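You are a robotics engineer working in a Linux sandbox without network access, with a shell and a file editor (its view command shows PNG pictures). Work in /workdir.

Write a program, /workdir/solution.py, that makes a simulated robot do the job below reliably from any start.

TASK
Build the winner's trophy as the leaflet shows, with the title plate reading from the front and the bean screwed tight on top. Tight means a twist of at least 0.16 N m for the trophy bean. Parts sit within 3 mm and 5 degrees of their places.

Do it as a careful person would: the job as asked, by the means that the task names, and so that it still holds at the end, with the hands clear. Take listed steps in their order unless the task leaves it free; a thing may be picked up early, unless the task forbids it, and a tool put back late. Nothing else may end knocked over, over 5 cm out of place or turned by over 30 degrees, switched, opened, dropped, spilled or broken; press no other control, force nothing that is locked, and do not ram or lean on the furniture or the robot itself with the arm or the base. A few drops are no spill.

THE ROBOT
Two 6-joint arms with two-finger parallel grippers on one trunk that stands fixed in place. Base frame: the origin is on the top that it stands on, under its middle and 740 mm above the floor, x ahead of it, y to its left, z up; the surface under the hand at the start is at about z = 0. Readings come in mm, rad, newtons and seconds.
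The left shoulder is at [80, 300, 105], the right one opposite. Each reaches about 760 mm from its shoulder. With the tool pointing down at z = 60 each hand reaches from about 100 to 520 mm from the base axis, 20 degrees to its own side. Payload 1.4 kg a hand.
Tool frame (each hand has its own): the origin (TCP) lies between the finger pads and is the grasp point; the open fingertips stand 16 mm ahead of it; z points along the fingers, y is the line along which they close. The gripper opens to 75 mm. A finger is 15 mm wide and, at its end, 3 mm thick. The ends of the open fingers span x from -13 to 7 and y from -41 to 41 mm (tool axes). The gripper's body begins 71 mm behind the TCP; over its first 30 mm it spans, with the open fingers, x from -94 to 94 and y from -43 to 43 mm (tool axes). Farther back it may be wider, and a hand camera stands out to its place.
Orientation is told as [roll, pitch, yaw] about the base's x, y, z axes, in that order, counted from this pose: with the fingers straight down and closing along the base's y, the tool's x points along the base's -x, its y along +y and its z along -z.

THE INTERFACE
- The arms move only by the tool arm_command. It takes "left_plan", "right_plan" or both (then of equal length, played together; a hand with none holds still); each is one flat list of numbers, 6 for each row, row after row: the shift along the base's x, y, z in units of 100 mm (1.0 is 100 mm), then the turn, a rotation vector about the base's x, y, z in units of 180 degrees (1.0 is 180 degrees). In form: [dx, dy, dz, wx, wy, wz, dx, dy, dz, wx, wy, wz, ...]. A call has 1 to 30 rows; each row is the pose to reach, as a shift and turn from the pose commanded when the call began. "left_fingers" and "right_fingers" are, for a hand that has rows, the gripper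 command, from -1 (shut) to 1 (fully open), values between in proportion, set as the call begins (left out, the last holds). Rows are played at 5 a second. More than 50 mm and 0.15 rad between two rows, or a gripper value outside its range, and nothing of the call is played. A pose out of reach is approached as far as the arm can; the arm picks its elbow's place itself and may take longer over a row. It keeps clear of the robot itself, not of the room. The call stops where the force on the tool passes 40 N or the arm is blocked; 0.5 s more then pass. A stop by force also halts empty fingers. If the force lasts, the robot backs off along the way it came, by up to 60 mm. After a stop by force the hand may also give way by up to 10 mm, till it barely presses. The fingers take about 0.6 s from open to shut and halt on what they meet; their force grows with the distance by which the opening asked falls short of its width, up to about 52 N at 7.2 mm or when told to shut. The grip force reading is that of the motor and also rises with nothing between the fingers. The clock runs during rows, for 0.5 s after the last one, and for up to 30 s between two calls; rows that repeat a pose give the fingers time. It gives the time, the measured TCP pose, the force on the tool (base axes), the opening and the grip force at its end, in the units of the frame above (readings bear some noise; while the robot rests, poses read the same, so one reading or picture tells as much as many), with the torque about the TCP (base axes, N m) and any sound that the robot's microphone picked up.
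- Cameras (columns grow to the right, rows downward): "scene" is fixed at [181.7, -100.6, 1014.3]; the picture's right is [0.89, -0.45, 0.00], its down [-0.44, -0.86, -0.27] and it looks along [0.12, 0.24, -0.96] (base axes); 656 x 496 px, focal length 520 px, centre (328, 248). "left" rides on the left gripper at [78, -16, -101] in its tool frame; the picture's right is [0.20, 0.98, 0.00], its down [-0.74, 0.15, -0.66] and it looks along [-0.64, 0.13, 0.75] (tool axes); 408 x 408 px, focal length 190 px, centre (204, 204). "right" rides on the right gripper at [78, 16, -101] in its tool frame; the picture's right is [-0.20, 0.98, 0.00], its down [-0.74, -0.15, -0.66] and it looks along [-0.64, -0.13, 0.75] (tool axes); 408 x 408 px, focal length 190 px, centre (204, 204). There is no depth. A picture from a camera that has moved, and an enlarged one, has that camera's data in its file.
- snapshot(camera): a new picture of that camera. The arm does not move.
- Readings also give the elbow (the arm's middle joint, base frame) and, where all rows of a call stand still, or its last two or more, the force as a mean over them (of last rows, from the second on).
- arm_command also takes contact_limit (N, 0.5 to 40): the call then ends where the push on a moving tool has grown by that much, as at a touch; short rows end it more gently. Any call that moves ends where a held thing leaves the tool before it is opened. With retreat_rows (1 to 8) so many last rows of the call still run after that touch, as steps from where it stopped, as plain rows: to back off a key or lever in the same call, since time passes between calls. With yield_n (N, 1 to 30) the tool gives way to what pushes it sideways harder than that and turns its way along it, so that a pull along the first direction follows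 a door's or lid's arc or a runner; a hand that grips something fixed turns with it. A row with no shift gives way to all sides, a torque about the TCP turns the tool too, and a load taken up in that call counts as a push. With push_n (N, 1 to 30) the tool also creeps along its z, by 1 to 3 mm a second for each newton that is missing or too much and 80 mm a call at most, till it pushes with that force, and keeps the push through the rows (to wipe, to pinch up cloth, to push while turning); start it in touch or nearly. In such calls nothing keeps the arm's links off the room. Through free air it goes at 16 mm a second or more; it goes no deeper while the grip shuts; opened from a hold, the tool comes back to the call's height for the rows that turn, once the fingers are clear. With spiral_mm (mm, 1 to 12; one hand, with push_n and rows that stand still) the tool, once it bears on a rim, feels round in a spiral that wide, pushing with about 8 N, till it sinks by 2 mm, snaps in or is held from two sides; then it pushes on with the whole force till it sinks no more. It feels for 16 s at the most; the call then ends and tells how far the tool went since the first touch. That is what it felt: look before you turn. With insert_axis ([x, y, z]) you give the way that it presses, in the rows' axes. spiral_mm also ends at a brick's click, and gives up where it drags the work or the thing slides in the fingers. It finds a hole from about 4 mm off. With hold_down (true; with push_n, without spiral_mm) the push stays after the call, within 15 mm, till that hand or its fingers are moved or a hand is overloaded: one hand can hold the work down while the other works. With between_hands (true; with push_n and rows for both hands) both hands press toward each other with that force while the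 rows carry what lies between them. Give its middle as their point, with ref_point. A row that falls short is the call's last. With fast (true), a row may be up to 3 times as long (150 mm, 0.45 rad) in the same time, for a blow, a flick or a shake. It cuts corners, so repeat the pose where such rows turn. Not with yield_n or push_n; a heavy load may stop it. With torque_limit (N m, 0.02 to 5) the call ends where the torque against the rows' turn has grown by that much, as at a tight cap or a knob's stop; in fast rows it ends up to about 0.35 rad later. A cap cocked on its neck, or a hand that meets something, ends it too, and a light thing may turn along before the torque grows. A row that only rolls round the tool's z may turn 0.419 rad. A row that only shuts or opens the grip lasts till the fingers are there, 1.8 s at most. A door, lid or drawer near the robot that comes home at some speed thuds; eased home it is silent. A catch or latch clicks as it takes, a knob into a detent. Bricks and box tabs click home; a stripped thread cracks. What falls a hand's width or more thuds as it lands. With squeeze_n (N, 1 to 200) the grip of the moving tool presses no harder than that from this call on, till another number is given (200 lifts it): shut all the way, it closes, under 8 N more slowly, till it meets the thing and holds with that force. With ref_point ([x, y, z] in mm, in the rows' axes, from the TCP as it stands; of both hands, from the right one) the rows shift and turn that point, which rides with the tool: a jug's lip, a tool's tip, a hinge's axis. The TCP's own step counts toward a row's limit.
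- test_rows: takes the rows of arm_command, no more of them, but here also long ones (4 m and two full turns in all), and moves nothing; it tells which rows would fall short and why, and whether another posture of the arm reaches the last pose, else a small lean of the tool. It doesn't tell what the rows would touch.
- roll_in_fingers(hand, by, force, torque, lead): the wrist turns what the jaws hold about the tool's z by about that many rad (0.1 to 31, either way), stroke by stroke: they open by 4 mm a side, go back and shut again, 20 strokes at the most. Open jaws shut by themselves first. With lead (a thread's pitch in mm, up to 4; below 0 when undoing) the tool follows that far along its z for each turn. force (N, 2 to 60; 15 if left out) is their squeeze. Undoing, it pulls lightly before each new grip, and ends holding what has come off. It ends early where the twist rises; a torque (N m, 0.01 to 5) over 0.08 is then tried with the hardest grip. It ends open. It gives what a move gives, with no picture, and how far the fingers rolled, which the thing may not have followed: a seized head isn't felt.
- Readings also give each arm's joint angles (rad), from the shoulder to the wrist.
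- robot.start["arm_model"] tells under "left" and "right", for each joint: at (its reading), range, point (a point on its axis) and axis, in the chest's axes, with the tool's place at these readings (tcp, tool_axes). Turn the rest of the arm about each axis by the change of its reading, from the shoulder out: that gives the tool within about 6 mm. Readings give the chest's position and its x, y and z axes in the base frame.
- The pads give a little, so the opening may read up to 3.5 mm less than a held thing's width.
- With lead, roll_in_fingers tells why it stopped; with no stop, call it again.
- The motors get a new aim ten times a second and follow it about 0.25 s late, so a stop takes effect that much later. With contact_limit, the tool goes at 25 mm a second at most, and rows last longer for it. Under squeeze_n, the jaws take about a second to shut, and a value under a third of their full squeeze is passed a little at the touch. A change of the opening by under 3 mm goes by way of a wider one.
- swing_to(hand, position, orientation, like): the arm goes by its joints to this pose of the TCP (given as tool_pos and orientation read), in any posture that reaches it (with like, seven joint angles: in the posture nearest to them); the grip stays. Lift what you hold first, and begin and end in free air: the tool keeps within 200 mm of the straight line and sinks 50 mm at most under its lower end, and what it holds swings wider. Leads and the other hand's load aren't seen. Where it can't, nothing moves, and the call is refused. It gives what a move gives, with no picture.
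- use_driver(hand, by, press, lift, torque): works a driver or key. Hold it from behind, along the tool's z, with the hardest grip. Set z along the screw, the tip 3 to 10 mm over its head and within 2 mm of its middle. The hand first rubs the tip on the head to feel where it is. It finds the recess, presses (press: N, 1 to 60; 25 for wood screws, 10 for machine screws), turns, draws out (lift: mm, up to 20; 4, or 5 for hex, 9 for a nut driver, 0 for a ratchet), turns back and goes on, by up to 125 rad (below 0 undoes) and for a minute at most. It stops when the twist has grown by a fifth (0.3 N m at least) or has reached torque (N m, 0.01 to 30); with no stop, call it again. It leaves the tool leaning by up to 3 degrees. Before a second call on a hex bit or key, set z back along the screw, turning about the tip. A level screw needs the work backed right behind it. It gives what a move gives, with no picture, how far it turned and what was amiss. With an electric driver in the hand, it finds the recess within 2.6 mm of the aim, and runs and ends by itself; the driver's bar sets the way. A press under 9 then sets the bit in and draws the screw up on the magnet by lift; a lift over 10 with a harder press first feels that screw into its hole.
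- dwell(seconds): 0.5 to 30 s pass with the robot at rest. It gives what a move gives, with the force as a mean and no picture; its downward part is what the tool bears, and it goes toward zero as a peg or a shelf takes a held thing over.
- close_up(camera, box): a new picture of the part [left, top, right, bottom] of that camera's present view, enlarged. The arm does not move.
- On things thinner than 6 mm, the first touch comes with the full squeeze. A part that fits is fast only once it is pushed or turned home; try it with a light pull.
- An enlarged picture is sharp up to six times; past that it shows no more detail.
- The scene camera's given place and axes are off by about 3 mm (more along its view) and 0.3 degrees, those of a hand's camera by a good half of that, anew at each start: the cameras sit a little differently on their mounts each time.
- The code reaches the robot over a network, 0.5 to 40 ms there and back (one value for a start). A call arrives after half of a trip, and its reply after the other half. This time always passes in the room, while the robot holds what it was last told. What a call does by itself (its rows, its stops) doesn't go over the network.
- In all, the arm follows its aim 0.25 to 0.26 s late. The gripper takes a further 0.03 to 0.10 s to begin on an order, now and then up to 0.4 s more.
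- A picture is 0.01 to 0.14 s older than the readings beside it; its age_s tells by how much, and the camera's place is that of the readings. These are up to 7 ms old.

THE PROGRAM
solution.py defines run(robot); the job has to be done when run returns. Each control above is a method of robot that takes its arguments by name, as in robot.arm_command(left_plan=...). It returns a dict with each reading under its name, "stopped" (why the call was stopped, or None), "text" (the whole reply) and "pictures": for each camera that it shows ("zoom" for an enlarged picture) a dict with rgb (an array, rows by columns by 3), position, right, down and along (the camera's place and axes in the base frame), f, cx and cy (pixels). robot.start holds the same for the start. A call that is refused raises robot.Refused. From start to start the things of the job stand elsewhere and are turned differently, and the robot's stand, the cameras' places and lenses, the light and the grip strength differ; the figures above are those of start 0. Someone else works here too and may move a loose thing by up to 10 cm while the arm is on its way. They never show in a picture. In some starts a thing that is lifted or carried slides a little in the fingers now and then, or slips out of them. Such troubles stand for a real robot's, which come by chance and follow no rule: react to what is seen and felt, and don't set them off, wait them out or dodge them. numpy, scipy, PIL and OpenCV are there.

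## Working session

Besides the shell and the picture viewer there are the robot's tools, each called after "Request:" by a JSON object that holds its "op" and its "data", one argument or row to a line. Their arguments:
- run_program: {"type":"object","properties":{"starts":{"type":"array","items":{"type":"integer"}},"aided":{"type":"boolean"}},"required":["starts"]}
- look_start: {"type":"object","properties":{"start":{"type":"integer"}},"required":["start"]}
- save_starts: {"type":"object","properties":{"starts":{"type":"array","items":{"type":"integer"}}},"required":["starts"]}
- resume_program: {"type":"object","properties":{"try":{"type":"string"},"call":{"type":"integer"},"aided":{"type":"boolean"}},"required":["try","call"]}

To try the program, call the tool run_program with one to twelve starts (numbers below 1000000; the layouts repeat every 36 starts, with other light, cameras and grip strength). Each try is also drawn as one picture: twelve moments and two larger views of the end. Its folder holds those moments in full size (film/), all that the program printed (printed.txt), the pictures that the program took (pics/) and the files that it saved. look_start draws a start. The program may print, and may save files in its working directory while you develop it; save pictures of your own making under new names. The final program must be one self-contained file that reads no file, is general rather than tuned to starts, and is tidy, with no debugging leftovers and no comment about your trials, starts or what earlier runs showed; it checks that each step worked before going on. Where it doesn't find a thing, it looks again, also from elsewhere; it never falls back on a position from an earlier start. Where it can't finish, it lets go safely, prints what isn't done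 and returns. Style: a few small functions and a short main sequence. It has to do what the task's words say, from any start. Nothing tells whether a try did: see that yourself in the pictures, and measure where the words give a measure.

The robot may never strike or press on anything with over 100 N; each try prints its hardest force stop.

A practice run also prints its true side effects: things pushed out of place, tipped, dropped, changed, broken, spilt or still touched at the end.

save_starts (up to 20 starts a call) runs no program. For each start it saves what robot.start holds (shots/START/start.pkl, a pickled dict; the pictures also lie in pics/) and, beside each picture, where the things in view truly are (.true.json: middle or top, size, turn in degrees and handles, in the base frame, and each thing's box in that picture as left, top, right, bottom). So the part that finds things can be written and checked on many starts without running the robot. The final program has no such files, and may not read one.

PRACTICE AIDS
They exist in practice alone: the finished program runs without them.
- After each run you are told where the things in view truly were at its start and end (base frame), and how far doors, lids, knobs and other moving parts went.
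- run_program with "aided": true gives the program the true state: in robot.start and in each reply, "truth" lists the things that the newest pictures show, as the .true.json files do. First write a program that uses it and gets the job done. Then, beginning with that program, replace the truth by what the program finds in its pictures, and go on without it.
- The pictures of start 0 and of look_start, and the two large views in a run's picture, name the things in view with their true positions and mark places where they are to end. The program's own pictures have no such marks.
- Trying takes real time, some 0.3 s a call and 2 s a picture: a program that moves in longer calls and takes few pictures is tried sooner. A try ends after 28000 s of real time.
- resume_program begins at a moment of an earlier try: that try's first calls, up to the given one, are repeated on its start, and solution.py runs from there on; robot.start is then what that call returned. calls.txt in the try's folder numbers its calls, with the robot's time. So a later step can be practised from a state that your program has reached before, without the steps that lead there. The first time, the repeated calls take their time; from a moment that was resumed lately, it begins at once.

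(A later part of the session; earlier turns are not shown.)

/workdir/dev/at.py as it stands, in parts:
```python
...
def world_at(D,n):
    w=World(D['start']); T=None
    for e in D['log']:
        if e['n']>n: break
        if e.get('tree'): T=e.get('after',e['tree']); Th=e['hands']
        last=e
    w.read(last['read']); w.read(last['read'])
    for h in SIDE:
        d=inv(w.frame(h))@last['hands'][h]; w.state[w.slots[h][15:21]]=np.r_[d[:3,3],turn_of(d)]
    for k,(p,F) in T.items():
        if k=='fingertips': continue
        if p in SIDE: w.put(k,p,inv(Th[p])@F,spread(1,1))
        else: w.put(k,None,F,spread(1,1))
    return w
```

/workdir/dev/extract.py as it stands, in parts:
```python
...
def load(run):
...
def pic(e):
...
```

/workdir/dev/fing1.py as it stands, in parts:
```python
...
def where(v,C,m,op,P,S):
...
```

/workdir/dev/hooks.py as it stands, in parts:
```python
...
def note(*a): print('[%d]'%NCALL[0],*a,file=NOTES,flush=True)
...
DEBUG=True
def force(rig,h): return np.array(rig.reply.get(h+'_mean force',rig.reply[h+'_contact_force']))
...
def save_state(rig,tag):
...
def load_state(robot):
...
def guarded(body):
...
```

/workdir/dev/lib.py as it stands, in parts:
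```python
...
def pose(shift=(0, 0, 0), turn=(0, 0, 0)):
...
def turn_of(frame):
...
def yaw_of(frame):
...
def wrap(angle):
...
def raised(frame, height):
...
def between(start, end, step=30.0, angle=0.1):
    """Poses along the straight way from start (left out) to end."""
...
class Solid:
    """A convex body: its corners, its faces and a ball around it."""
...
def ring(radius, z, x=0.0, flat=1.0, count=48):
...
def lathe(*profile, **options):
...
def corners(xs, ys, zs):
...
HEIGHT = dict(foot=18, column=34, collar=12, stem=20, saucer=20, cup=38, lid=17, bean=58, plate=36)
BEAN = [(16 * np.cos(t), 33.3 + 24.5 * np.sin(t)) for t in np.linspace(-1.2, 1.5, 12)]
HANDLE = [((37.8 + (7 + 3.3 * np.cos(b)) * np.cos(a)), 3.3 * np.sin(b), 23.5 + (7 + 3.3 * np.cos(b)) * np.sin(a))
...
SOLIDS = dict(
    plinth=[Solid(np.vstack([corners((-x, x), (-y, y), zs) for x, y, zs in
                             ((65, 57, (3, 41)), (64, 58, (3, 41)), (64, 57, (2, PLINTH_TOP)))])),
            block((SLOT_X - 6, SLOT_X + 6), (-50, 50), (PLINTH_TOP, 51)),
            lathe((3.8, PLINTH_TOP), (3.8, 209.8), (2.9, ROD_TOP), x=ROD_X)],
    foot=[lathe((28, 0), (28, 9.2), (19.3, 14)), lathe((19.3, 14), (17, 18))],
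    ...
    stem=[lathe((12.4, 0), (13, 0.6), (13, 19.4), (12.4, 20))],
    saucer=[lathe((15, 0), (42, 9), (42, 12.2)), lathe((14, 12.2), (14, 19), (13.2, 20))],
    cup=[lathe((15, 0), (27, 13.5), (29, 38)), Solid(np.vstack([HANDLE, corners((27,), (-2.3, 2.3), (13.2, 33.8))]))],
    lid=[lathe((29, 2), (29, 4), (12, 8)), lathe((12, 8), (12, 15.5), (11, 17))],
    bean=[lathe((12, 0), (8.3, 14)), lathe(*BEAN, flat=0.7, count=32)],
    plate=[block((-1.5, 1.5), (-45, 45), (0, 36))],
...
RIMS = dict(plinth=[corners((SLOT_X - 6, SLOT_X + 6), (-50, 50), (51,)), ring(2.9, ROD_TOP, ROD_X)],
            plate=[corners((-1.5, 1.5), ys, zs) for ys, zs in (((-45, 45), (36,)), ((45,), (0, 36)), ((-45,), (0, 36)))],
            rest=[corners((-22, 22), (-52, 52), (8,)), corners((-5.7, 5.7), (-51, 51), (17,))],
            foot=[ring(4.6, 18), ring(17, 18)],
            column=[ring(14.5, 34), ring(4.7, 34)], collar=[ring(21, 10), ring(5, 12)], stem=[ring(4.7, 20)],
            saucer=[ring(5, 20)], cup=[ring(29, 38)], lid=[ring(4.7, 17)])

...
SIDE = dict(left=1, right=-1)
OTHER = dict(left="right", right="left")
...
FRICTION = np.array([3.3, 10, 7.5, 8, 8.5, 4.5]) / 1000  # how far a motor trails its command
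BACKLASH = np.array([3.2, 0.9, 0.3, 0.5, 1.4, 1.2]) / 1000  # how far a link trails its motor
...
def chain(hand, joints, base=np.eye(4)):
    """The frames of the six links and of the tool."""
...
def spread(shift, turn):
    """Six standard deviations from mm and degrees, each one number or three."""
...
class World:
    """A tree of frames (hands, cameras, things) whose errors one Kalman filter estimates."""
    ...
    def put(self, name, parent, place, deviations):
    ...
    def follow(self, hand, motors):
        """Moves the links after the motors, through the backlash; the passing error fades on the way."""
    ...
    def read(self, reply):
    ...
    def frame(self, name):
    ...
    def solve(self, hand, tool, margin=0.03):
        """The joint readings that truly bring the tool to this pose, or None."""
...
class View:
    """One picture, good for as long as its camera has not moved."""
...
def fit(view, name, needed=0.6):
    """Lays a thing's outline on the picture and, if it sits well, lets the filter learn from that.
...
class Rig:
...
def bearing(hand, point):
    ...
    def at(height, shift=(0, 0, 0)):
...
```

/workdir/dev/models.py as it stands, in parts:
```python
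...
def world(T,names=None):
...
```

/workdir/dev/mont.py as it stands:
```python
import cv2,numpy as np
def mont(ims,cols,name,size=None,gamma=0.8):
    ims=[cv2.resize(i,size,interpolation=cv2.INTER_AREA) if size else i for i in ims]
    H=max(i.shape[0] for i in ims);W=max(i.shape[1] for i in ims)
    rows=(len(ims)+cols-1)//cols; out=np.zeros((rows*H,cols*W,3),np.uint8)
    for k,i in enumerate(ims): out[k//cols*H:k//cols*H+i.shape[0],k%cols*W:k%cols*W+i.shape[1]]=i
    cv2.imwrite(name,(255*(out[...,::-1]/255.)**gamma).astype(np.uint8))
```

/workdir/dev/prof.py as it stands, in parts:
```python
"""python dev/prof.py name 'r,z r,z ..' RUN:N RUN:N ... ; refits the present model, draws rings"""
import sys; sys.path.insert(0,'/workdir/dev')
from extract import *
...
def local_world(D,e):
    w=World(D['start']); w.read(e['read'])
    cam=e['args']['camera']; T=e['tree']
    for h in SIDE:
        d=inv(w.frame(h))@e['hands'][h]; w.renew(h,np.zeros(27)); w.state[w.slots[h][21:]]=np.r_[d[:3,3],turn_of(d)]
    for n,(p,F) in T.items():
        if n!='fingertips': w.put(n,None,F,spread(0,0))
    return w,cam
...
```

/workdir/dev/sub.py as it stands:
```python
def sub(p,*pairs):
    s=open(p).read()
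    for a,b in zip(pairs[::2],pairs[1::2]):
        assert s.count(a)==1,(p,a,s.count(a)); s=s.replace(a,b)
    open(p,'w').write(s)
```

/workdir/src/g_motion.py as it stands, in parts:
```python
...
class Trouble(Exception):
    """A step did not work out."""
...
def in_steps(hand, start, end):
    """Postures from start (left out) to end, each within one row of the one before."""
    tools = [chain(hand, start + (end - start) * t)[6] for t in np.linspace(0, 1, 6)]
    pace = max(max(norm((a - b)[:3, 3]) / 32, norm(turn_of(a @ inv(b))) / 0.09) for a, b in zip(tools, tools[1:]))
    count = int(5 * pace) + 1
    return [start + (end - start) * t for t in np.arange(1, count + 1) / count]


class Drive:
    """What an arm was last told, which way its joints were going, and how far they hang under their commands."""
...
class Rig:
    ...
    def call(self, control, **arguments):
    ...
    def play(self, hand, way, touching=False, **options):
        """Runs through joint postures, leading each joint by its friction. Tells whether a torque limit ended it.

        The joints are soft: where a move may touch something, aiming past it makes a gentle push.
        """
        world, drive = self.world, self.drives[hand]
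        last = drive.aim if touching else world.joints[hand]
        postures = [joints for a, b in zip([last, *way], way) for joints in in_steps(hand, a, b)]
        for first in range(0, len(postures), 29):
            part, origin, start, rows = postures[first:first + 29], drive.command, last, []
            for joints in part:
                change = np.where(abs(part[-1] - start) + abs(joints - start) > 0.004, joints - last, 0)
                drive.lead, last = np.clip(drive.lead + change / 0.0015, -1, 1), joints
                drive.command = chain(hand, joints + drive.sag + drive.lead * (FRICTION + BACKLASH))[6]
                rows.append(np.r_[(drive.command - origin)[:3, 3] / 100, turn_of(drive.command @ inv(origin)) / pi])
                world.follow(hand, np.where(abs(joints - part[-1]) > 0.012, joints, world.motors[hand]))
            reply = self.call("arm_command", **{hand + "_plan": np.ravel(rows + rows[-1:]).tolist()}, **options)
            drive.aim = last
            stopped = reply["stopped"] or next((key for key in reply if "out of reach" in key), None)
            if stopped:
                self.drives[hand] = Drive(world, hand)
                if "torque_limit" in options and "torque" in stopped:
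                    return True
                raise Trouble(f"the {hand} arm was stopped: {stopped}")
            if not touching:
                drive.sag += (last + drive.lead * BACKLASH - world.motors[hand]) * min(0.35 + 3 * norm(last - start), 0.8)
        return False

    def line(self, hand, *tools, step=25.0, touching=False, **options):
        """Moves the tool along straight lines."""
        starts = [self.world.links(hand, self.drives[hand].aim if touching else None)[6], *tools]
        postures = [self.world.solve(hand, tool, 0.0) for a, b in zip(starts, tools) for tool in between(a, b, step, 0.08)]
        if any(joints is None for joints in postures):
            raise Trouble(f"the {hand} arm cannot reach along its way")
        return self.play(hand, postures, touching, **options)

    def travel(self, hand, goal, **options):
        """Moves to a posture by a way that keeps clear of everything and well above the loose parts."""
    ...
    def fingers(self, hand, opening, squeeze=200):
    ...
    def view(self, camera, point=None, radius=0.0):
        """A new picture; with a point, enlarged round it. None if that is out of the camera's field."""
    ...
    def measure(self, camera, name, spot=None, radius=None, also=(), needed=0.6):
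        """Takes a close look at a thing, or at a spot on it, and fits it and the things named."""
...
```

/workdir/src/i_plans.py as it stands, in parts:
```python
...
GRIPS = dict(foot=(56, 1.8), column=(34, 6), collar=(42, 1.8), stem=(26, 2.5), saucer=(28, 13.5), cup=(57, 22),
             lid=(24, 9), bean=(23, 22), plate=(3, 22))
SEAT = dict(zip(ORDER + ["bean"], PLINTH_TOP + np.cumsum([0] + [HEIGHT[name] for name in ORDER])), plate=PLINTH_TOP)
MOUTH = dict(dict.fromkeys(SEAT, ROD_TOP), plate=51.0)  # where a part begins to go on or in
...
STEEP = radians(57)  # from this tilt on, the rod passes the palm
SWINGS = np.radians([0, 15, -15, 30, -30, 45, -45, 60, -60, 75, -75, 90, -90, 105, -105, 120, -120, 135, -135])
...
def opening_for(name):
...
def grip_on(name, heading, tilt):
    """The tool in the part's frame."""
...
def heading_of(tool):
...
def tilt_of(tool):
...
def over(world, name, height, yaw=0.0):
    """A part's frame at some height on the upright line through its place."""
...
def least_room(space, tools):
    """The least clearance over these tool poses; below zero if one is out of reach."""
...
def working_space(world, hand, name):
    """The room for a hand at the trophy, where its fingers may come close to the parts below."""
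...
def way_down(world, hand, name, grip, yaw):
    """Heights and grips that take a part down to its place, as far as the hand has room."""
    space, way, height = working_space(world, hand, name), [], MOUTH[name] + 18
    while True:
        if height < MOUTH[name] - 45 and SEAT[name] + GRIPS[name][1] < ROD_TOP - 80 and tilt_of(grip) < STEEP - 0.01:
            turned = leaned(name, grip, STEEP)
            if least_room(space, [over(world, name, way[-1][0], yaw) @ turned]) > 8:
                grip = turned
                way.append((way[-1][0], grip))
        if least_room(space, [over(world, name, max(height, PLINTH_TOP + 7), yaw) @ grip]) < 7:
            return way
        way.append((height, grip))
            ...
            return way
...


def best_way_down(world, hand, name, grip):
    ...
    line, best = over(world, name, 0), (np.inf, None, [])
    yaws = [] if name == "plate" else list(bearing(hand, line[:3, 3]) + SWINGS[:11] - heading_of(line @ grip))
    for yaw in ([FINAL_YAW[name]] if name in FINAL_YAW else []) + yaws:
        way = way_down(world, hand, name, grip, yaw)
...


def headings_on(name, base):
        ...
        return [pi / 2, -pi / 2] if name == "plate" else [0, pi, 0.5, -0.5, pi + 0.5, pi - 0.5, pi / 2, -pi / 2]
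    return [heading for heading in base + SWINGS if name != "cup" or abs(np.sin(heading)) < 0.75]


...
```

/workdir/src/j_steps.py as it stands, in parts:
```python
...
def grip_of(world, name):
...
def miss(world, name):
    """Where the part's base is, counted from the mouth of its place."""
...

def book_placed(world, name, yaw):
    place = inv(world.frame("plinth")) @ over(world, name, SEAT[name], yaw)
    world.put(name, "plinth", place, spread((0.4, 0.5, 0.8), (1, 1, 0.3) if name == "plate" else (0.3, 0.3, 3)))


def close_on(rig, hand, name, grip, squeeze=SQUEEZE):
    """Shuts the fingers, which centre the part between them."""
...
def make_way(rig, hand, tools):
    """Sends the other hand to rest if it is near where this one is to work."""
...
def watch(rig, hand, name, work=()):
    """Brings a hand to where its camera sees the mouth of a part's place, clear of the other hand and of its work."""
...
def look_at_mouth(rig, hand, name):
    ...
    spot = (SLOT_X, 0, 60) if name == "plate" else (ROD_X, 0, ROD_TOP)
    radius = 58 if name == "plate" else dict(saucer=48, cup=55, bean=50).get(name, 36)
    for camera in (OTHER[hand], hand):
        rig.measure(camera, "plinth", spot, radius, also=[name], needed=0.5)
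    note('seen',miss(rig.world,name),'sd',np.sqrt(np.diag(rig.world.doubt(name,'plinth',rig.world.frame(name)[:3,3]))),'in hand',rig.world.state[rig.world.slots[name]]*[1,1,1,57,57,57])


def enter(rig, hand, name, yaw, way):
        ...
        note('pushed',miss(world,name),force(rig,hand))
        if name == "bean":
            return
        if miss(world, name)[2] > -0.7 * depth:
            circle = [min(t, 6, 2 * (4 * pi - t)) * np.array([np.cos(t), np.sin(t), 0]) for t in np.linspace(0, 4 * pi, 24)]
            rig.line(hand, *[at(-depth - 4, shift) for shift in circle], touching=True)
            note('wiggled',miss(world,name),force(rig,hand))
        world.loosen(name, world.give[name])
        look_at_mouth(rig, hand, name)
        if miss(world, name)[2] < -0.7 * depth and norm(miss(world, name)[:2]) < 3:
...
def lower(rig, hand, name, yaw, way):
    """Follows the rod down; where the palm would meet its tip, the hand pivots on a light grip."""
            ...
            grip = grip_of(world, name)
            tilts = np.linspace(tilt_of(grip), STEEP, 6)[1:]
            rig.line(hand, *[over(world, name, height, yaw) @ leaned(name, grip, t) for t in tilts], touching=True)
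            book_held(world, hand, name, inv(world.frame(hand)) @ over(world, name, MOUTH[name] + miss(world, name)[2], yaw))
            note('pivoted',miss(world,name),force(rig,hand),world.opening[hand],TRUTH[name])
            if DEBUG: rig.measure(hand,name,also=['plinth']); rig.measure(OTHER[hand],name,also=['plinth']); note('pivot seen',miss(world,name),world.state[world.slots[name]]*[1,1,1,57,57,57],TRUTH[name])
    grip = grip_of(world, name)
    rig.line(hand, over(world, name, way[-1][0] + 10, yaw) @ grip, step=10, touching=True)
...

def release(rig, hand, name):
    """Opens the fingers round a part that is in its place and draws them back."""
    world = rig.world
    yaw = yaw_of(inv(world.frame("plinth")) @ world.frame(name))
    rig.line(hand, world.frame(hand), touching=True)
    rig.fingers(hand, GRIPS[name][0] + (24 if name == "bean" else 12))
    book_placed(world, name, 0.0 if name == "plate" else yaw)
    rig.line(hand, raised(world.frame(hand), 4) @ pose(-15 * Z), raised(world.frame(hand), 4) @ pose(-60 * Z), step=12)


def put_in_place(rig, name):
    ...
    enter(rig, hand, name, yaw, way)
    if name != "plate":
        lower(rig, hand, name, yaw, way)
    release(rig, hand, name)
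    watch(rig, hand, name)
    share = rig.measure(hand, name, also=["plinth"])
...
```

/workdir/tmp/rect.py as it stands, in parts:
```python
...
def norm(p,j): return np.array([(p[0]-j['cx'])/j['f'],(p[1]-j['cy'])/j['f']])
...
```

```bash
cd /workdir; cat runs/024_start7/notes.txt | cut -c1-260; python dev/shots.py 024_start7 252 290 4
```

```text
[252] RESUMED 359.7 [np.float64(0.0), np.float64(0.0)]
[252] right 82.79216311575817 7.184499919363812
[254]    fit right bean share 0.71 side 1.0 depth 0.1 (d 173 f 593)
[256]    fit right bean share 0.75 side 0.9 depth -0.7 (d 143 f 681)
[258] closed bean 20.0 [ 0.98 -0.47 -0.13] [-0.03  0.04 -0.12] [ 0.37 -0.61  2.26]
[262]    fit left plinth share 0.72 side 1.4 depth -0.2 (d 362 f 892)
[262]    fit left bean share 0.73 side 2.2 depth 0.3 (d 257 f 892)
[263]    fit right plinth share 1.00 side 0.4 depth 0.0 (d 328 f 547)
[263]    fit right bean share 0.67 side 0.2 depth 0.1 (d 135 f 547)
[263] seen [ 1.88 -3.49 24.73] sd [0.4  0.62 0.41] in hand [ 0.53  0.36  1.38  0.87 -0.36  5.31]
[266]    fit left plinth share 0.87 side 0.4 depth 0.1 (d 362 f 892)
[266]    fit left bean share 0.77 side 1.0 depth -0.0 (d 254 f 892)
[267]    fit right bean share 0.60 side 0.1 depth 0.0 (d 134 f 521)
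[267] seen [-0.62  0.86  4.88] sd [0.67 0.69 0.4 ] in hand [ 0.75  0.3   1.52  0.99 -0.39  5.18]
[268] at -4 [-0.69  0.83 -1.13] [2.5 1.8 4.5]
[269] pushed [-0.46  1.09 -1.4 ] [3.2 1.5 7.8]
[271] SAVED beanon 390.0
[272]    fit left bean share 0.74 side 2.3 depth -0.0 (d 263 f 863)
[273]    fit right bean share 0.57 side 0.3 depth -0.0 (d 134 f 511)
[273] seen [-0.9   0.73 -3.95] sd [0.85 0.88 0.67] in hand [ 0.52  0.28  1.63  0.98 -0.18  5.91]
[273] [('bean', [301.0, -1.0, 236.0], -101.0, 2), ('plinth', [290.0, 0.0, 105.0], -90.0, 0), 65.0, -90.0]
[274] first stroke [ 1.75 -0.22 -5.75] [-2.1 -5.9 -4.4] [-0.07 -0.11  0.11] [('bean', [302.0, 0.0, 235.0], -177.0, 0), ('plinth', [290.0, 0.0, 105.0], -90.0, 0), 65.0, -90.0]
[275]    fit left bean share 0.74 side 0.4 depth 0.0 (d 265 f 882)
[276]    fit right bean share 0.57 side 0.4 depth -0.2 (d 134 f 498)
[276] seen [ 1.43 -0.8  -6.2 ] sd [1.54 1.25 0.9 ] in hand [ 0.9   0.88  1.16  1.77 -0.18 -5.1 ]
[276] range 106.6382574759881 -4.783561971329913
[281]    fit left bean share 0.71 side 0.7 depth -0.1 (d 264 f 1142)
[281]    fit left lid share 1.00 side 1.8 depth -0.8 (d 263 f 1142)
[282]    fit right bean share 0.69 side 0.9 depth -0.4 (d 137 f 658)
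[282]    fit right lid share 0.88 side 0.7 depth -0.4 (d 150 f 658)
[282] seen [ 0.07  0.12 -5.13] 176.20138563515258 [('bean', [302.0, 0.0, 235.0], -177.0, 0), ('plinth', [290.0, 0.0, 105.0], -90.0, 0), 65.0, -90.0]
[283] closed bean 29.2 [-0.28 -0.78 -1.29] [ 0.25 -0.49 -0.25] [-3.71 -0.88 -1.05]
[285] stroke 0 False 420.7 [-1.32 -0.29 -5.45] [ 0.  -5.6 -3.9] [-0.03 -0.11  0.02] [0.1  0.05 0.09] [('bean', [302.0, 0.0, 234.0], 70.0, 0), ('plinth', [290.0, 0.0, 105.0], -90.0, 0), 65.0, -90.0]
[290]    fit left bean share 0.71 side 0.4 depth -0.5 (d 264 f 1142)
[290]    fit left lid share 1.00 side 0.5 depth -0.3 (d 263 f 1142)
[291]    fit right bean share 0.72 side 0.8 depth -0.4 (d 138 f 669)
[291]    fit right lid share 0.90 side 0.4 depth -0.2 (d 151 f 669)
[291] seen [ 0.05  0.01 -5.34] 74.68723120916623 [('bean', [302.0, 0.0, 234.0], 70.0, 0), ('plinth', [290.0, 0.0, 105.0], -90.0, 0), 65.0, -90.0]
[292] closed bean 24.1 [-0.82 -0.26  0.01] [-0.32  0.01 -1.09] [-3.55 -1.92 -1.17]
[294] stroke 1 False 442.6 [-1.85 -0.24 -5.75] [-1.4 -5.4 -3.1] [ 0.15 -0.1  -0.02] [0.04 0.04 0.07] [('bean', [302.0, 0.0, 234.0], -30.0, 0), ('plinth', [290.0, 0.0, 105.0], -90.0, 0), 65.0, -90.0]
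[299]    fit left bean share 0.75 side 0.2 depth -0.1 (d 264 f 1142)
[299]    fit left lid share 0.72 side 0.2 depth 0.0 (d 263 f 1142)
[300]    fit right bean share 0.67 side 0.7 depth -0.3 (d 137 f 658)
[300]    fit right lid share 0.88 side 0.1 depth 0.1 (d 150 f 658)
[300] seen [ 0.04  0.05 -5.52] -33.65646394657782 [('bean', [302.0, 0.0, 234.0], -30.0, 0), ('plinth', [290.0, 0.0, 105.0], -90.0, 0), 65.0, -90.0]
[301] closed bean 25.2 [ 0.28 -0.84 -0.85] [ 0.13 -0.49 -0.46] [-3.85 -1.38 -2.62]
[303] stroke 2 False 465.9 [-2.88 -0.68 -5.94] [-0.6 -4.9 -2.4] [ 0.02 -0.02 -0.02] [0.08 0.12 0.04] [('bean', [302.0, 0.0, 233.0], -153.0, 0), ('plinth', [290.0, 0.0, 105.0], -90.0, 0), 65.0, -90.0]
[308]    fit left bean share 0.71 side 0.7 depth -0.4 (d 264 f 1142)
[308]    fit left lid share 1.00 side 0.2 depth -0.2 (d 263 f 1142)
[309]    fit right bean share 0.45 side 0.0 depth 0.0 (d 138 f 669)
[309]    fit right lid share 0.95 side 0.5 depth 0.2 (d 151 f 669)
[309] seen [-0.    0.   -6.28] -158.2837885721913 [('bean', [302.0, 0.0, 233.0], -153.0, 0), ('plinth', [290.0, 0.0, 105.0], -90.0, 0), 65.0, -90.0]
[310] closed bean 29.9 [-0.47 -0.79  1.15] [0.6  0.5  0.37] [-2.76 -0.45 -1.  ]
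[312] stroke 3 False 491.8 [-0.08 -0.7  -7.5 ] [-0.9 -5.9 -3.5] [-0.06 -0.12 -0.1 ] [0.18 0.02 0.04] [('bean', [302.0, 0.0, 233.0], 95.0, 0), ('plinth', [290.0, 0.0, 105.0], -90.0, 0), 65.0, -90.0]
[317]    fit left bean share 0.74 side 0.2 depth -0.2 (d 264 f 1142)
[317]    fit left lid share 0.74 side 0.2 depth -0.1 (d 263 f 1142)
[318]    fit right bean share 0.65 side 0.5 depth -0.1 (d 137 f 664)
[318]    fit right lid share 0.93 side 0.3 depth 0.0 (d 150 f 664)
[318] seen [-0.02  0.02 -7.04] 96.56692164550348 [('bean', [302.0, 0.0, 233.0], 95.0, 0), ('plinth', [290.0, 0.0, 105.0], -90.0, 0), 65.0, -90.0]
[319] closed bean 21.2 [ 0.37 -0.11  0.29] [ 0.01  0.15 -0.47] [-0.09  0.56  1.25]
[321] stroke 4 False 513.6 [-1.14 -0.18 -6.94] [-0.7 -5.1  0.3] [-0.04 -0.05 -0.02] [0.04 0.07 0.03] [('bean', [302.0, 0.0, 233.0], -14.0, 0), ('plinth', [290.0, 0.0, 105.0], -90.0, 0), 65.0, -90.0]
[322] SAVED bean5 514.5
13
```

View /workdir/tmp/a.png

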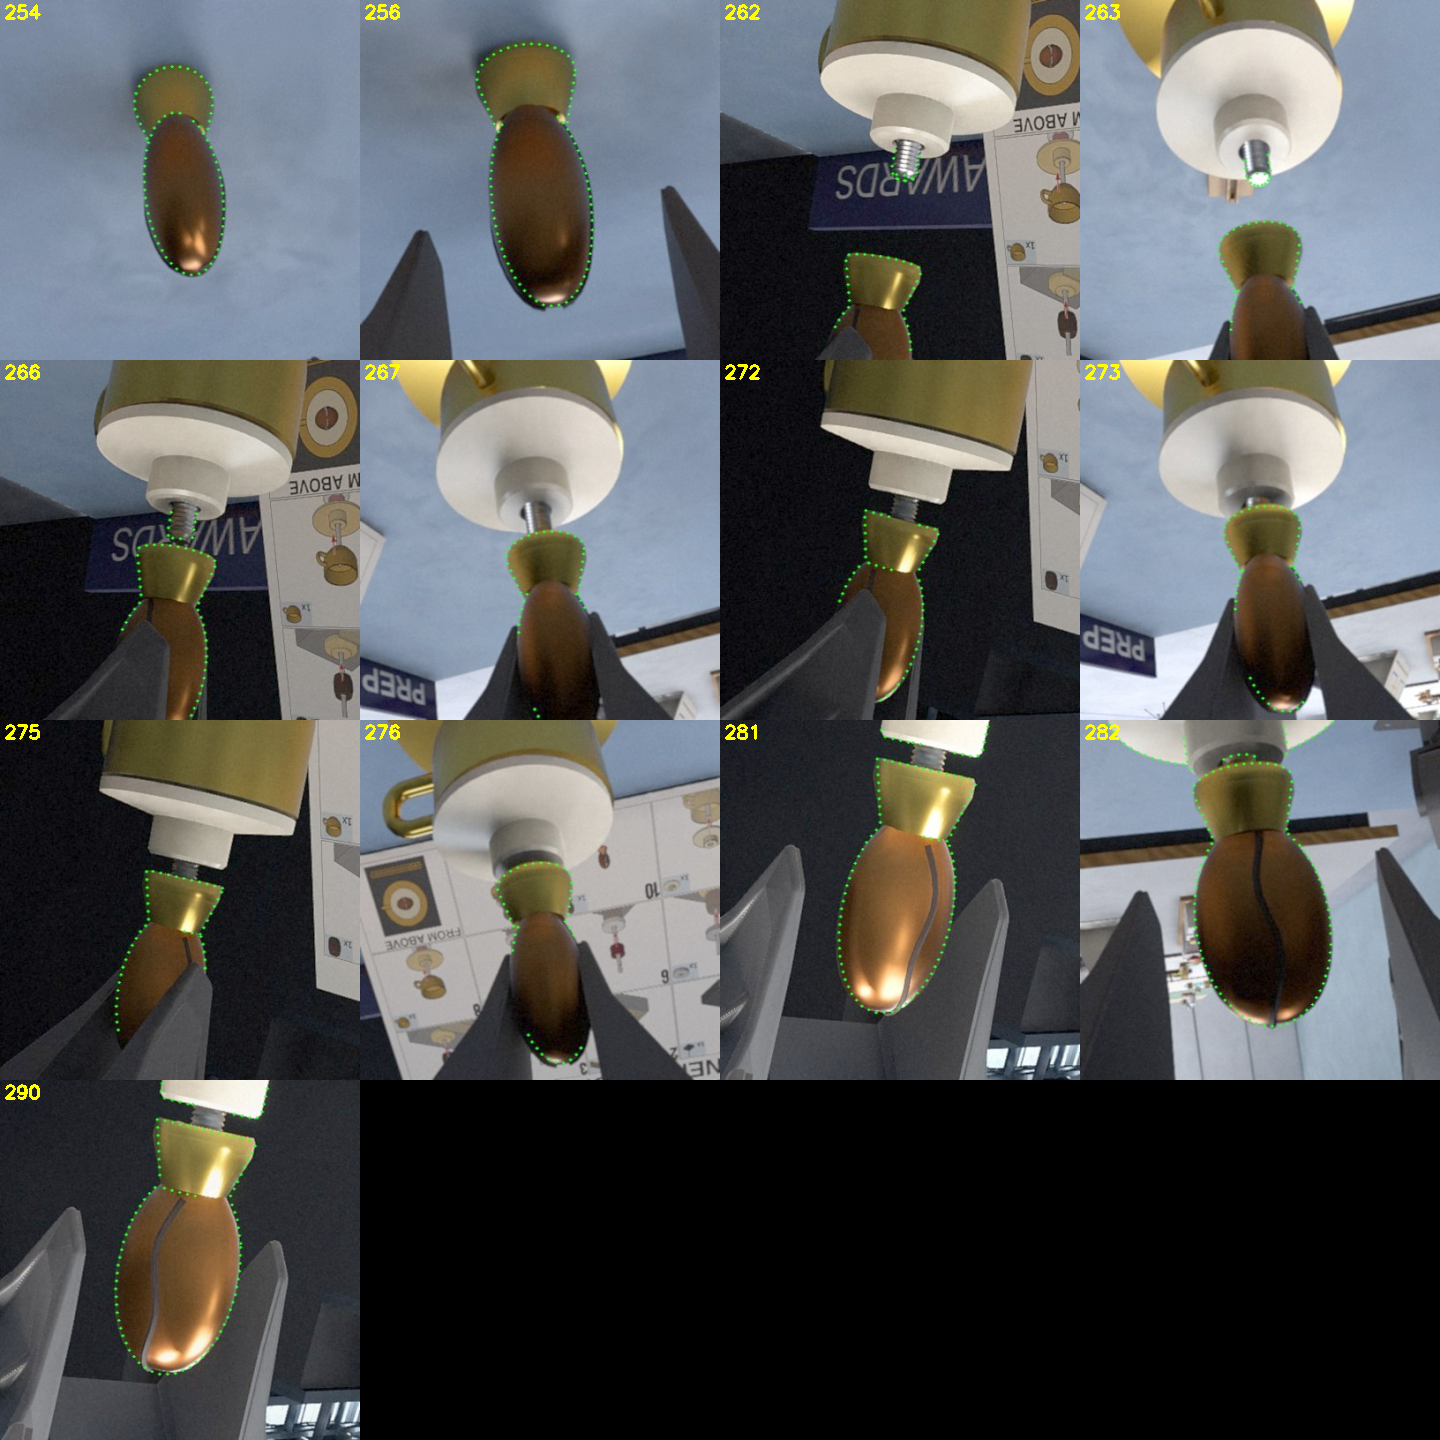

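```bash
cd /workdir && sed -n '281,296p' runs/024_start7/calls.txt | tr '\n' ';'; python - <<'EOF'
import sys; sys.path.insert(0,'dev')
from sub import sub
sub('dev/prof.py',"cam=e['args']['camera']; T=e['tree']","cam=e['args']['camera']; T=e.get('after',e['tree'])","w=World(D['start']); w.read(e['read'])","w=World(dict(D['start'],pictures={c:dict(position=[0,0,0],right=X,down=Y,along=Z) for c in('left','right','scene')})); w.read(e['read'])")
sub('dev/at.py',"w=World(D['start']); T=None","w=World(dict(D['start'],pictures={c:dict(position=[0,0,0],right=X,down=Y,along=Z) for c in('left','right','scene')})); T=None")
EOF
ls runs/024_start7/pics | head -5; ls runs/022_start7/pics | head -5; python dev/prof.py lid "29,0 29,3 12,6 12,15.5 10.5,17 4.7,17" 022_start7:227 022_start7:229 022_start7:243 024_start7:262 024_start7:267 024_start7:272
```

```text
281 407.6 s close_up;282 408.0 s close_up;283 410.3 s arm_command;284 418.9 s arm_command;285 420.7 s arm_command;286 421.6 s arm_command;287 423.0 s arm_command;288 429.7 s arm_command;289 431.4 s arm_command;290 431.4 s close_up;291 431.8 s close_up;292 434.2 s arm_command;293 440.8 s arm_command;294 442.6 s arm_command;295 443.5 s arm_command;296 445.7 s arm_command;295_zoom.json
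295_zoom.png
297_zoom.json
297_zoom.png
304_zoom.json
056_zoom.json
056_zoom.png
059_zoom.json
059_zoom.png
068_zoom.json
022_start7:227 0.7456594529671866
022_start7:229 0.7206131136293221
022_start7:243 0.9043467867664173
024_start7:262 0.8690755794619135
024_start7:267 0.898004974269917
024_start7:272 0.8058587582747699
```

View /workdir/tmp/a.png

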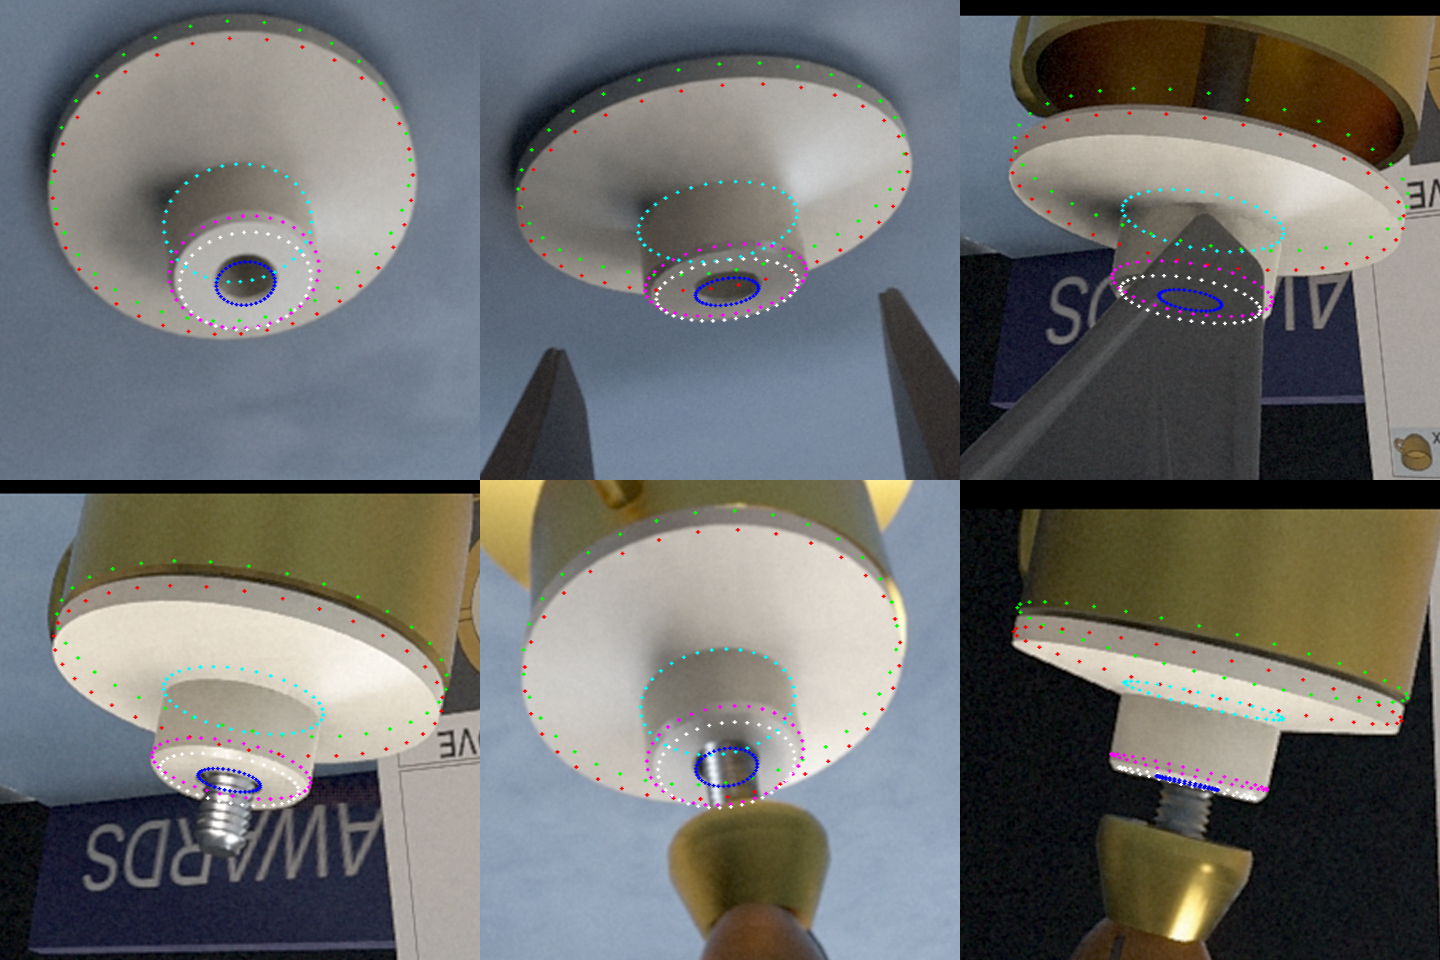

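```bash
cd /workdir && cat > dev/tune.py <<'EOF'
"""coordinate search of a shape's numbers over recorded views"""
import sys; sys.path.insert(0,'/workdir/dev')
from prof import *
def handle(x,r,t,z): 
    H=[((x+(r+t*np.cos(b))*np.cos(a)),t*np.sin(b),z+(r+t*np.cos(b))*np.sin(a)) for a in np.linspace(-pi/2,pi/2,9) for b in np.linspace(-pi/2,pi/2,5)]
    return Solid(np.vstack([H,corners((27,),(-.7*t,.7*t),(z-r-t,z+r+t))]))
M=dict(
 lid=([28.3,1,4,7,12,16,11,4.7],lambda p:([lathe((p[0],0),(29,p[1]),(29,p[2]),(p[4],p[3])),lathe((p[4],p[3]),(p[4],p[5]),(p[6],17))],[ring(p[7],17),ring(29,p[2])])),
 bean=([12,8.3,14,16,33.3,24.5,11.2,1.5],lambda p:([lathe((p[0],0),(p[0],p[7]),(p[1],p[2])),lathe(*[(p[3]*np.cos(t),p[4]+p[5]*np.sin(t)) for t in np.linspace(-1.2,1.5,12)],flat=p[6]/p[3],count=32)],[])),
 cup=([15,27,13.5,29,37.8,7,3.3,23.5,26.5,37.3],lambda p:([lathe((p[0],0),(p[1],p[2]),(p[3],p[9]),(p[3]-.7,38)),handle(*p[4:8])],[ring(p[3]-.7,38),ring(p[8],38)])),
 foot=([28,9.2,19.3,14,17,4.6,27.5],lambda p:([lathe((p[6],0),(p[0],.6),(p[0],p[1]),(p[2],p[3])),lathe((p[2],p[3]),(p[4],18))],[ring(p[5],18),ring(p[4],18)])),
 saucer=([15,42,9,12.2,14,19,13.2,5,12.2],lambda p:([lathe((p[0],0),(p[1],p[2]),(p[1],p[3])),lathe((p[4],p[8]),(p[4],p[5]),(p[6],20))],[ring(p[7],20)])))
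name=sys.argv[1]; views=[]
for run in sys.argv[2:]:
    D=load(run)
    for e in D['log']:
        if any(f[0]==name and f[1]>.5 for f in e.get('fits',[])):
            w,cam=local_world(D,e); v=View(w,cam,pic(e)); F=w.frame(name)
            if v.focal/norm((F-w.frame(v.camera))[:3,3])>2.5: views.append((v,F))
views=views[::max(1,len(views)//14)]; print(len(views),'views')
def score(p=None):
    if p is not None: lib.SOLIDS[name],lib.RIMS[name]=M[name][1](p)
    out=[]
    for v,F in views:
        v.world.put(name,None,F,spread(1,(.7,.7,3))); out.append(fit(v,name,2) or 0)
    return np.mean(out)
print('old',score()); p=np.array(M[name][0],float); best=score(p); print('start',best,flush=True)
for step in (.8,.5,.3,.3):
    for i in range(len(p)):
        for s in (step,-step):
            better=False
            while True:
                q=p.copy(); q[i]+=s; c=score(q)
                if c<best+.002: break
                p,best,better=q,c,True
            if better: break
    print(name,step,p,round(best,3),flush=True)
EOF
export OMP_NUM_THREADS=1; cp dev/lib.py tmp/lib_old.py
(for n in lid cup foot; do python dev/tune.py $n 022_start7 024_start7 019_start4; done > tmp/tune1.txt 2>&1 &) ; (for n in bean saucer; do python dev/tune.py $n 022_start7 024_start7; done > tmp/tune2.txt 2>&1 &); sleep 45; cat tmp/tune1.txt tmp/tune2.txt
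```

```text
19 views
old 0.8690180541841315
start 0.9127235977007344
19 views
old 0.7012258167511765
start 0.7499142632313266
bean 0.8 [12.   8.3 13.2 16.  34.1 23.7 12.   3.1] 0.804
```

```bash
cd /workdir && python - <<'EOF'
import sys; sys.path.insert(0,'dev')
from sub import sub
s=open('src/g_motion.py').read()
a=s.index('        world, drive = self.world, self.drives[hand]\n'); b=s.index('    def line(')
s=s[:a]+'''        world, drive = self.world, self.drives[hand]
        start = last = drive.aim if touching else world.joints[hand]
        postures = [joints for a, b in zip([start, *way], way) for joints in in_steps(hand, a, b)]
        while postures:
            origin, tools = drive.command, []
            while postures and len(tools) < 27:
                joints = postures.pop(0)
                change = np.where(abs(way[-1] - start) + abs(joints - start) > 0.004, joints - last, 0)
                drive.lead, drive.aim, last = np.clip(drive.lead + change / 0.0015, -1, 1), joints, joints
                command = chain(hand, joints + drive.sag + drive.lead * (FRICTION + BACKLASH))[6]
                tools, drive.command = tools + between(drive.command, command, 48, 0.145), command
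                world.follow(hand, np.where(abs(joints - way[-1]) > 0.012, joints, world.motors[hand]))
            rows = [np.r_[(tool - origin)[:3, 3] / 100, turn_of(tool @ inv(origin)) / pi] for tool in tools + tools[-1:]]
            reply = self.call("arm_command", **{hand + "_plan": np.ravel(rows).tolist()}, **options)
            stopped = reply["stopped"] or next((key for key in reply if "out of reach" in key), None)
            if stopped:
                self.drives[hand] = Drive(world, hand)
                if "torque_limit" in options and "torque" in stopped:
                    return True
                raise Trouble(f"the {hand} arm was stopped: {stopped}")
        if not touching:
            drive.sag += (last + drive.lead * BACKLASH - world.motors[hand]) * min(0.35 + 3 * norm(last - start), 0.8)
        return False

'''+s[b:]
open('src/g_motion.py','w').write(s)
sub('src/g_motion.py',"norm((a - b)[:3, 3]) / 32, norm(turn_of(a @ inv(b))) / 0.09)","norm((a - b)[:3, 3]) / 40, norm(turn_of(a @ inv(b))) / 0.125)","between(a, b, step, 0.08)","between(a, b, step, 0.12)")
sub('src/i_plans.py',"MOUTH[name] + 18\n","MOUTH[name] + 22\n","abs(np.sin(heading)) < 0.75]","abs(np.sin(heading)) < 0.82]",
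'''    yaws = [] if name == "plate" else list(bearing(hand, line[:3, 3]) + SWINGS[:11] - heading_of(line @ grip))
''','''    swings = dict(plate=[], bean=np.radians(range(48, -1, -6))).get(name, SWINGS[:11])
    yaws = [bearing(hand, line[:3, 3]) + swing - heading_of(line @ grip) for swing in swings]
''')
open('src/i_plans.py','a').write('''

def swing_range(world, hand, name, tilt):
    """The least and the greatest heading, in the plinth's frame, at which a hand can hold a part on the rod."""
    space, line = working_space(world, hand, name), over(world, name, 0)
    middle, heights = bearing(hand, line[:3, 3]) - yaw_of(line), (SEAT[name], SEAT[name] + 9)

    def free(heading):
        return least_room(space, [over(world, name, z) @ grip_on(name, heading, tilt) for z in heights]) > 8

    return [[middle, *itertools.takewhile(free, middle + sign * np.radians(range(3, 90, 3)))][-1] for sign in (-1, 1)]
''')
sub('src/j_steps.py','''def book_placed(world, name, yaw):
    place = inv(world.frame("plinth")) @ over(world, name, SEAT[name], yaw)
''','''def height_of(world, name):
    return MOUTH[name] + miss(world, name)[2]


def turn_in_place(world, name):
    return yaw_of(inv(world.frame("plinth")) @ world.frame(name))


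def book_placed(world, name):
    height = max(height_of(world, name), SEAT[name]) if name == "bean" else SEAT[name]
    place = inv(world.frame("plinth")) @ over(world, name, height, 0 if name == "plate" else turn_in_place(world, name))
''','''    radius = 58 if name == "plate" else dict(saucer=48, cup=55, bean=50).get(name, 36)
    for camera in (OTHER[hand], hand):
        rig.measure(camera, "plinth", spot, radius, also=[name], needed=0.5)
''','''    radius = dict(plate=58, saucer=48, cup=55, lid=42, bean=50).get(name, 36)
    below = dict(lid=["cup"], bean=["lid"]).get(name, [])
    for camera in (OTHER[hand], hand):
        rig.measure(camera, "plinth", spot, radius, also=below + [name], needed=0.5)
''','''            tilts = np.linspace(tilt_of(grip), STEEP, 6)[1:]
''','''            tilts = [*np.linspace(tilt_of(grip), STEEP + 1.8 / HEIGHT[name], 6)[1:], STEEP]
''',"over(world, name, MOUTH[name] + miss(world, name)[2], yaw))","over(world, name, height_of(world, name), yaw))",
"            if DEBUG: rig.measure(hand,name,also=['plinth']); rig.measure(OTHER[hand],name,also=['plinth']); note('pivot seen',miss(world,name),world.state[world.slots[name]]*[1,1,1,57,57,57],TRUTH[name])\n","",
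'''def release(rig, hand, name):
    """Opens the fingers round a part that is in its place and draws them back."""
    world = rig.world
    yaw = yaw_of(inv(world.frame("plinth")) @ world.frame(name))
    rig.line(hand, world.frame(hand), touching=True)
    rig.fingers(hand, GRIPS[name][0] + (24 if name == "bean" else 12))
    book_placed(world, name, 0.0 if name == "plate" else yaw)
    rig.line(hand, raised(world.frame(hand), 4) @ pose(-15 * Z), raised(world.frame(hand), 4) @ pose(-60 * Z), step=12)
''','''def open_round(rig, hand, name):
    """Stops pushing and opens the fingers round a part that is in its place."""
    book_placed(rig.world, name)
    rig.play(hand, [rig.world.joints[hand]], touching=True)
    rig.fingers(hand, GRIPS[name][0] + (28 if name == "bean" else 12))


def draw_back(rig, hand):
    tool = raised(rig.world.frame(hand), 4)
    rig.line(hand, tool @ pose(-15 * Z), tool @ pose(-60 * Z), step=15)


def twist(rig, hand, name, angle, pace=0.115, sink=0.0, **options):
    """Turns a held part about the rod, by so many rad a row. Tells whether a torque limit ended the turn."""
    world = rig.world
    height, yaw, grip = height_of(world, name) - sink, turn_in_place(world, name), grip_of(world, name)
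    turns = np.linspace(0, angle, int(abs(angle) / pace) + 2)[1:]
    return rig.line(hand, *[over(world, name, height, yaw + turn) @ grip for turn in turns], touching=True, **options)


def reach_for(rig, hand, name, heading, tilt, work):
    """Brings the open fingers round a part on the rod, with the other hand looking on."""
    world = rig.world
    tool = over(world, name, height_of(world, name)) @ grip_on(name, heading, tilt)
    work = [over(world, name, SEAT[name]) @ grip_on(name, turned, tilt) for turned in work]
    make_way(rig, hand, work)
    rig.travel(hand, world.solve(hand, raised(tool, 4) @ pose(-50 * Z)),
               squeeze_n=200, **{hand + "_fingers": opening_for(name) / 37.5 - 1})
    watch(rig, OTHER[hand], name, work)
    for camera in (OTHER[hand], hand):
        rig.measure(camera, name, also=["plinth"])
    rig.line(hand, over(world, name, height_of(world, name)) @ grip_on(name, heading, tilt), step=8)
''','''    if name != "plate":
        lower(rig, hand, name, yaw, way)
    release(rig, hand, name)
''','''    if name == "bean":
        tool = inv(world.frame("plinth")) @ world.frame(hand)
        twist(rig, hand, name, wrap(swing_range(world, hand, name, tilt_of(tool))[0] + 0.05 - heading_of(tool)), 0.06, 8)
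    elif name != "plate":
        lower(rig, hand, name, yaw, way)
    open_round(rig, hand, name)
    draw_back(rig, hand)
''')
EOF
cat > dev/e10.py <<'EOF'
def mom(rig,h): return np.array(rig.reply[h+'_moment'])
def tb(): return [(n,TRUTH[n]['centre'],TRUTH[n]['yaw'],TRUTH[n]['tilt']) for n in ('bean','plinth')]+[TRUTH[n]['yaw'] for n in('lid','cup')]
def body(robot):
    rig=load_state(robot); w=rig.world; name='bean'
    put_in_place(rig,name); save_state(rig,'beanon')
    tilt=radians(45); hand=max(SIDE,key=lambda h:np.ptp(swing_range(w,h,name,tilt))); lo,hi=swing_range(w,hand,name,tilt); note(hand,lo*57.3,hi*57.3)
    reach_for(rig,hand,name,hi,tilt,np.linspace(lo,hi,5))
    def regrip(sq,look):
        h0=hi+wrap(heading_of(inv(w.frame('plinth'))@w.frame(hand))-hi)
        if hi-h0>.05: rig.line(hand,*[over(w,name,height_of(w,name))@grip_on(name,t,tilt) for t in np.linspace(h0,hi,int((hi-h0)/.115)+2)[1:]])
        if look: rig.measure(OTHER[hand],name,also=['lid']); note('seen',miss(w,name),turn_in_place(w,name)*57.3,tb())
        close_on(rig,hand,name,grip_on(name,hi-turn_in_place(w,name),tilt),sq)
    for k in range(20):
        regrip(20,k%2==1); m0=mom(rig,hand)
        s=twist(rig,hand,name,lo-hi,torque_limit=0.2); note('stroke',k,s,rig.reply['time'],miss(w,name),force(rig,hand),m0,mom(rig,hand),tb())
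        if s: note(rig.reply['text'][:600])
        open_round(rig,hand,name); note('opened',tb())
        if s: break
    for lim in (.15,.25,.35,.5,.8,1.2):
        regrip(200,lim==.15); m0=mom(rig,hand); y0=heading_of(w.frame(hand))
        s=twist(rig,hand,name,-.6,.02,torque_limit=lim); note('tighten',lim,s,rig.reply['time'],(heading_of(w.frame(hand))-y0)*57.3,force(rig,hand),m0,mom(rig,hand),tb())
        open_round(rig,hand,name); note('opened',tb())
    draw_back(rig,hand); rig.view('scene')
run=guarded(body)
EOF
sleep 100; cat tmp/tune1.txt tmp/tune2.txt
```

```text
19 views
old 0.8690180541841315
start 0.9127235977007344
lid 0.8 [27.5  1.   4.   7.  12.  16.  11.   4.7] 0.915
lid 0.5 [27.5  1.   4.   7.  12.  15.5 11.   4.7] 0.921
lid 0.3 [27.5  1.   4.   7.3 12.  15.5 11.   4.7] 0.924
lid 0.3 [27.5  1.   4.   7.3 12.  15.5 11.   4.7] 0.924
8 views
old 0.7624722056637494
start 0.7437989421709579
19 views
old 0.7012258167511765
start 0.7499142632313266
bean 0.8 [12.   8.3 13.2 16.  34.1 23.7 12.   3.1] 0.804
bean 0.5 [12.   8.3 13.2 15.  34.1 23.7 12.   3.1] 0.825
bean 0.3 [12.   8.3 13.2 15.  34.4 23.7 12.   3.1] 0.83
bean 0.3 [12.   8.3 13.2 15.3 34.4 23.7 12.   3.1] 0.846
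9 views
old 0.8679623673716852
start 0.8679623673716852
saucer 0.8 [19.  42.   9.  12.2 14.  19.  13.2  5.  12.2] 0.942
```

```bash
cd /workdir && python - <<'EOF'
import sys; sys.path.insert(0,'dev')
from sub import sub
sub('src/b_shapes.py',"BEAN = [(16 * np.cos(t), 33.3 + 24.5 * np.sin(t))","BEAN = [(15.4 * np.cos(t), 34.4 + 23.6 * np.sin(t))",
"bean=[lathe((12, 0), (8.3, 14)), lathe(*BEAN, flat=0.7, count=32)]","bean=[lathe((12, 0), (12, 3), (8.3, 13.2)), lathe(*BEAN, flat=0.77, count=32)]",
"lid=[lathe((29, 2), (29, 4), (12, 8)), lathe((12, 8), (12, 15.5), (11, 17))]","lid=[lathe((28, 0), (29, 1), (29, 4), (12, 7.2)), lathe((12, 7.2), (12, 15.7), (11, 17))]",
"lid=[ring(4.7, 17)]","lid=[ring(4.7, 17), ring(29, 4)]","saucer=[lathe((15, 0), (42, 9)","saucer=[lathe((19, 0), (42, 9)")
EOF
cp dev/lib.py tmp/lib_run.py; cat src/[a-z]_*.py dev/hooks.py dev/begin.py dev/state.py dev/e10.py > solution.py; python -c "import ast;ast.parse(open('solution.py').read())"
```

```text
(no output)
```

Request:
{"op": "resume_program", "data": {
  "try": "022_start7",
  "call": 252,
  "aided": true
}}

```text
start 7: the program ran to its end; ended at 396 s after 20 calls; force stops 0; side effects: none; picture: runs/025_start7/film.png
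truly, at the start (base frame, mm): title plate middle [377.0, 216.0, 26.0], turned -114.0 degrees; trophy foot middle [176.0, -218.0, 9.0], turned 23.0 degrees; trophy column middle [127.0, -123.0, 17.0], turned 46.0 degrees; trophy collar middle [438.0, -124.0, 6.0], turned -103.0 degrees; trophy stem middle [227.0, 171.0, 10.0], turned -156.0 degrees; trophy saucer middle [142.0, -15.0, 10.0], turned -56.0 degrees; trophy cup middle [430.0, 41.0, 19.0], turned -57.0 degrees; trophy lid middle [157.0, -496.0, 9.0], turned -1.0 degrees; trophy bean middle [333.0, -289.0, 29.0], turned 165.0 degrees; plate rest middle [377.0, 216.0, 9.0], turned -114.0 degrees; trophy plinth middle [290.0, 0.0, 105.0], turned -90.0 degrees; leaflet middle [635.0, 0.0, 133.0], turned -90.0 degrees
truly, at the end (base frame, mm): title plate middle [240.0, -1.0, 60.0], turned -90.0 degrees; trophy foot middle [302.0, 1.0, 51.0], turned 69.0 degrees; trophy column middle [301.0, 0.0, 77.0], turned 11.0 degrees; trophy collar middle [302.0, 0.0, 100.0], turned -79.0 degrees; trophy stem middle [302.0, 0.0, 116.0], turned 146.0 degrees; trophy saucer middle [302.0, 1.0, 136.0], turned -86.0 degrees; trophy cup middle [302.0, -9.0, 165.0], turned -90.0 degrees; trophy lid middle [302.0, -1.0, 192.0], turned 65.0 degrees; trophy bean middle [302.0, 0.0, 234.0], turned -171.0 degrees; trophy plinth middle [290.0, 0.0, 105.0], turned -90.0 degrees; plate rest middle [375.0, 217.0, 9.0], turned -114.0 degrees; leaflet middle [635.0, 0.0, 133.0], turned -90.0 degrees
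Traceback (most recent call last):
  File "solution.py", line 1184, in body
    put_in_place(rig,name); save_state(rig,'beanon')
    ~~~~~~~~~~~~^^^^^^^^^^
  File "solution.py", line 1099, in put_in_place
    draw_back(rig, hand)
    ~~~~~~~~~^^^^^^^^^^^
  File "solution.py", line 1062, in draw_back
    rig.line(hand, tool @ pose(-15 * Z), tool @ pose(-60 * Z), step=15)
    ~~~~~~~~^^^^^^^^^^^^^^^^^^^^^^^^^^^^^^^^^^^^^^^^^^^^^^^^^^^^^^^^^^^
  File "solution.py", line 683, in line
    raise Trouble(f"the {hand} arm cannot reach along its way")
<run_path>.Trouble: the right arm cannot reach along its way
```

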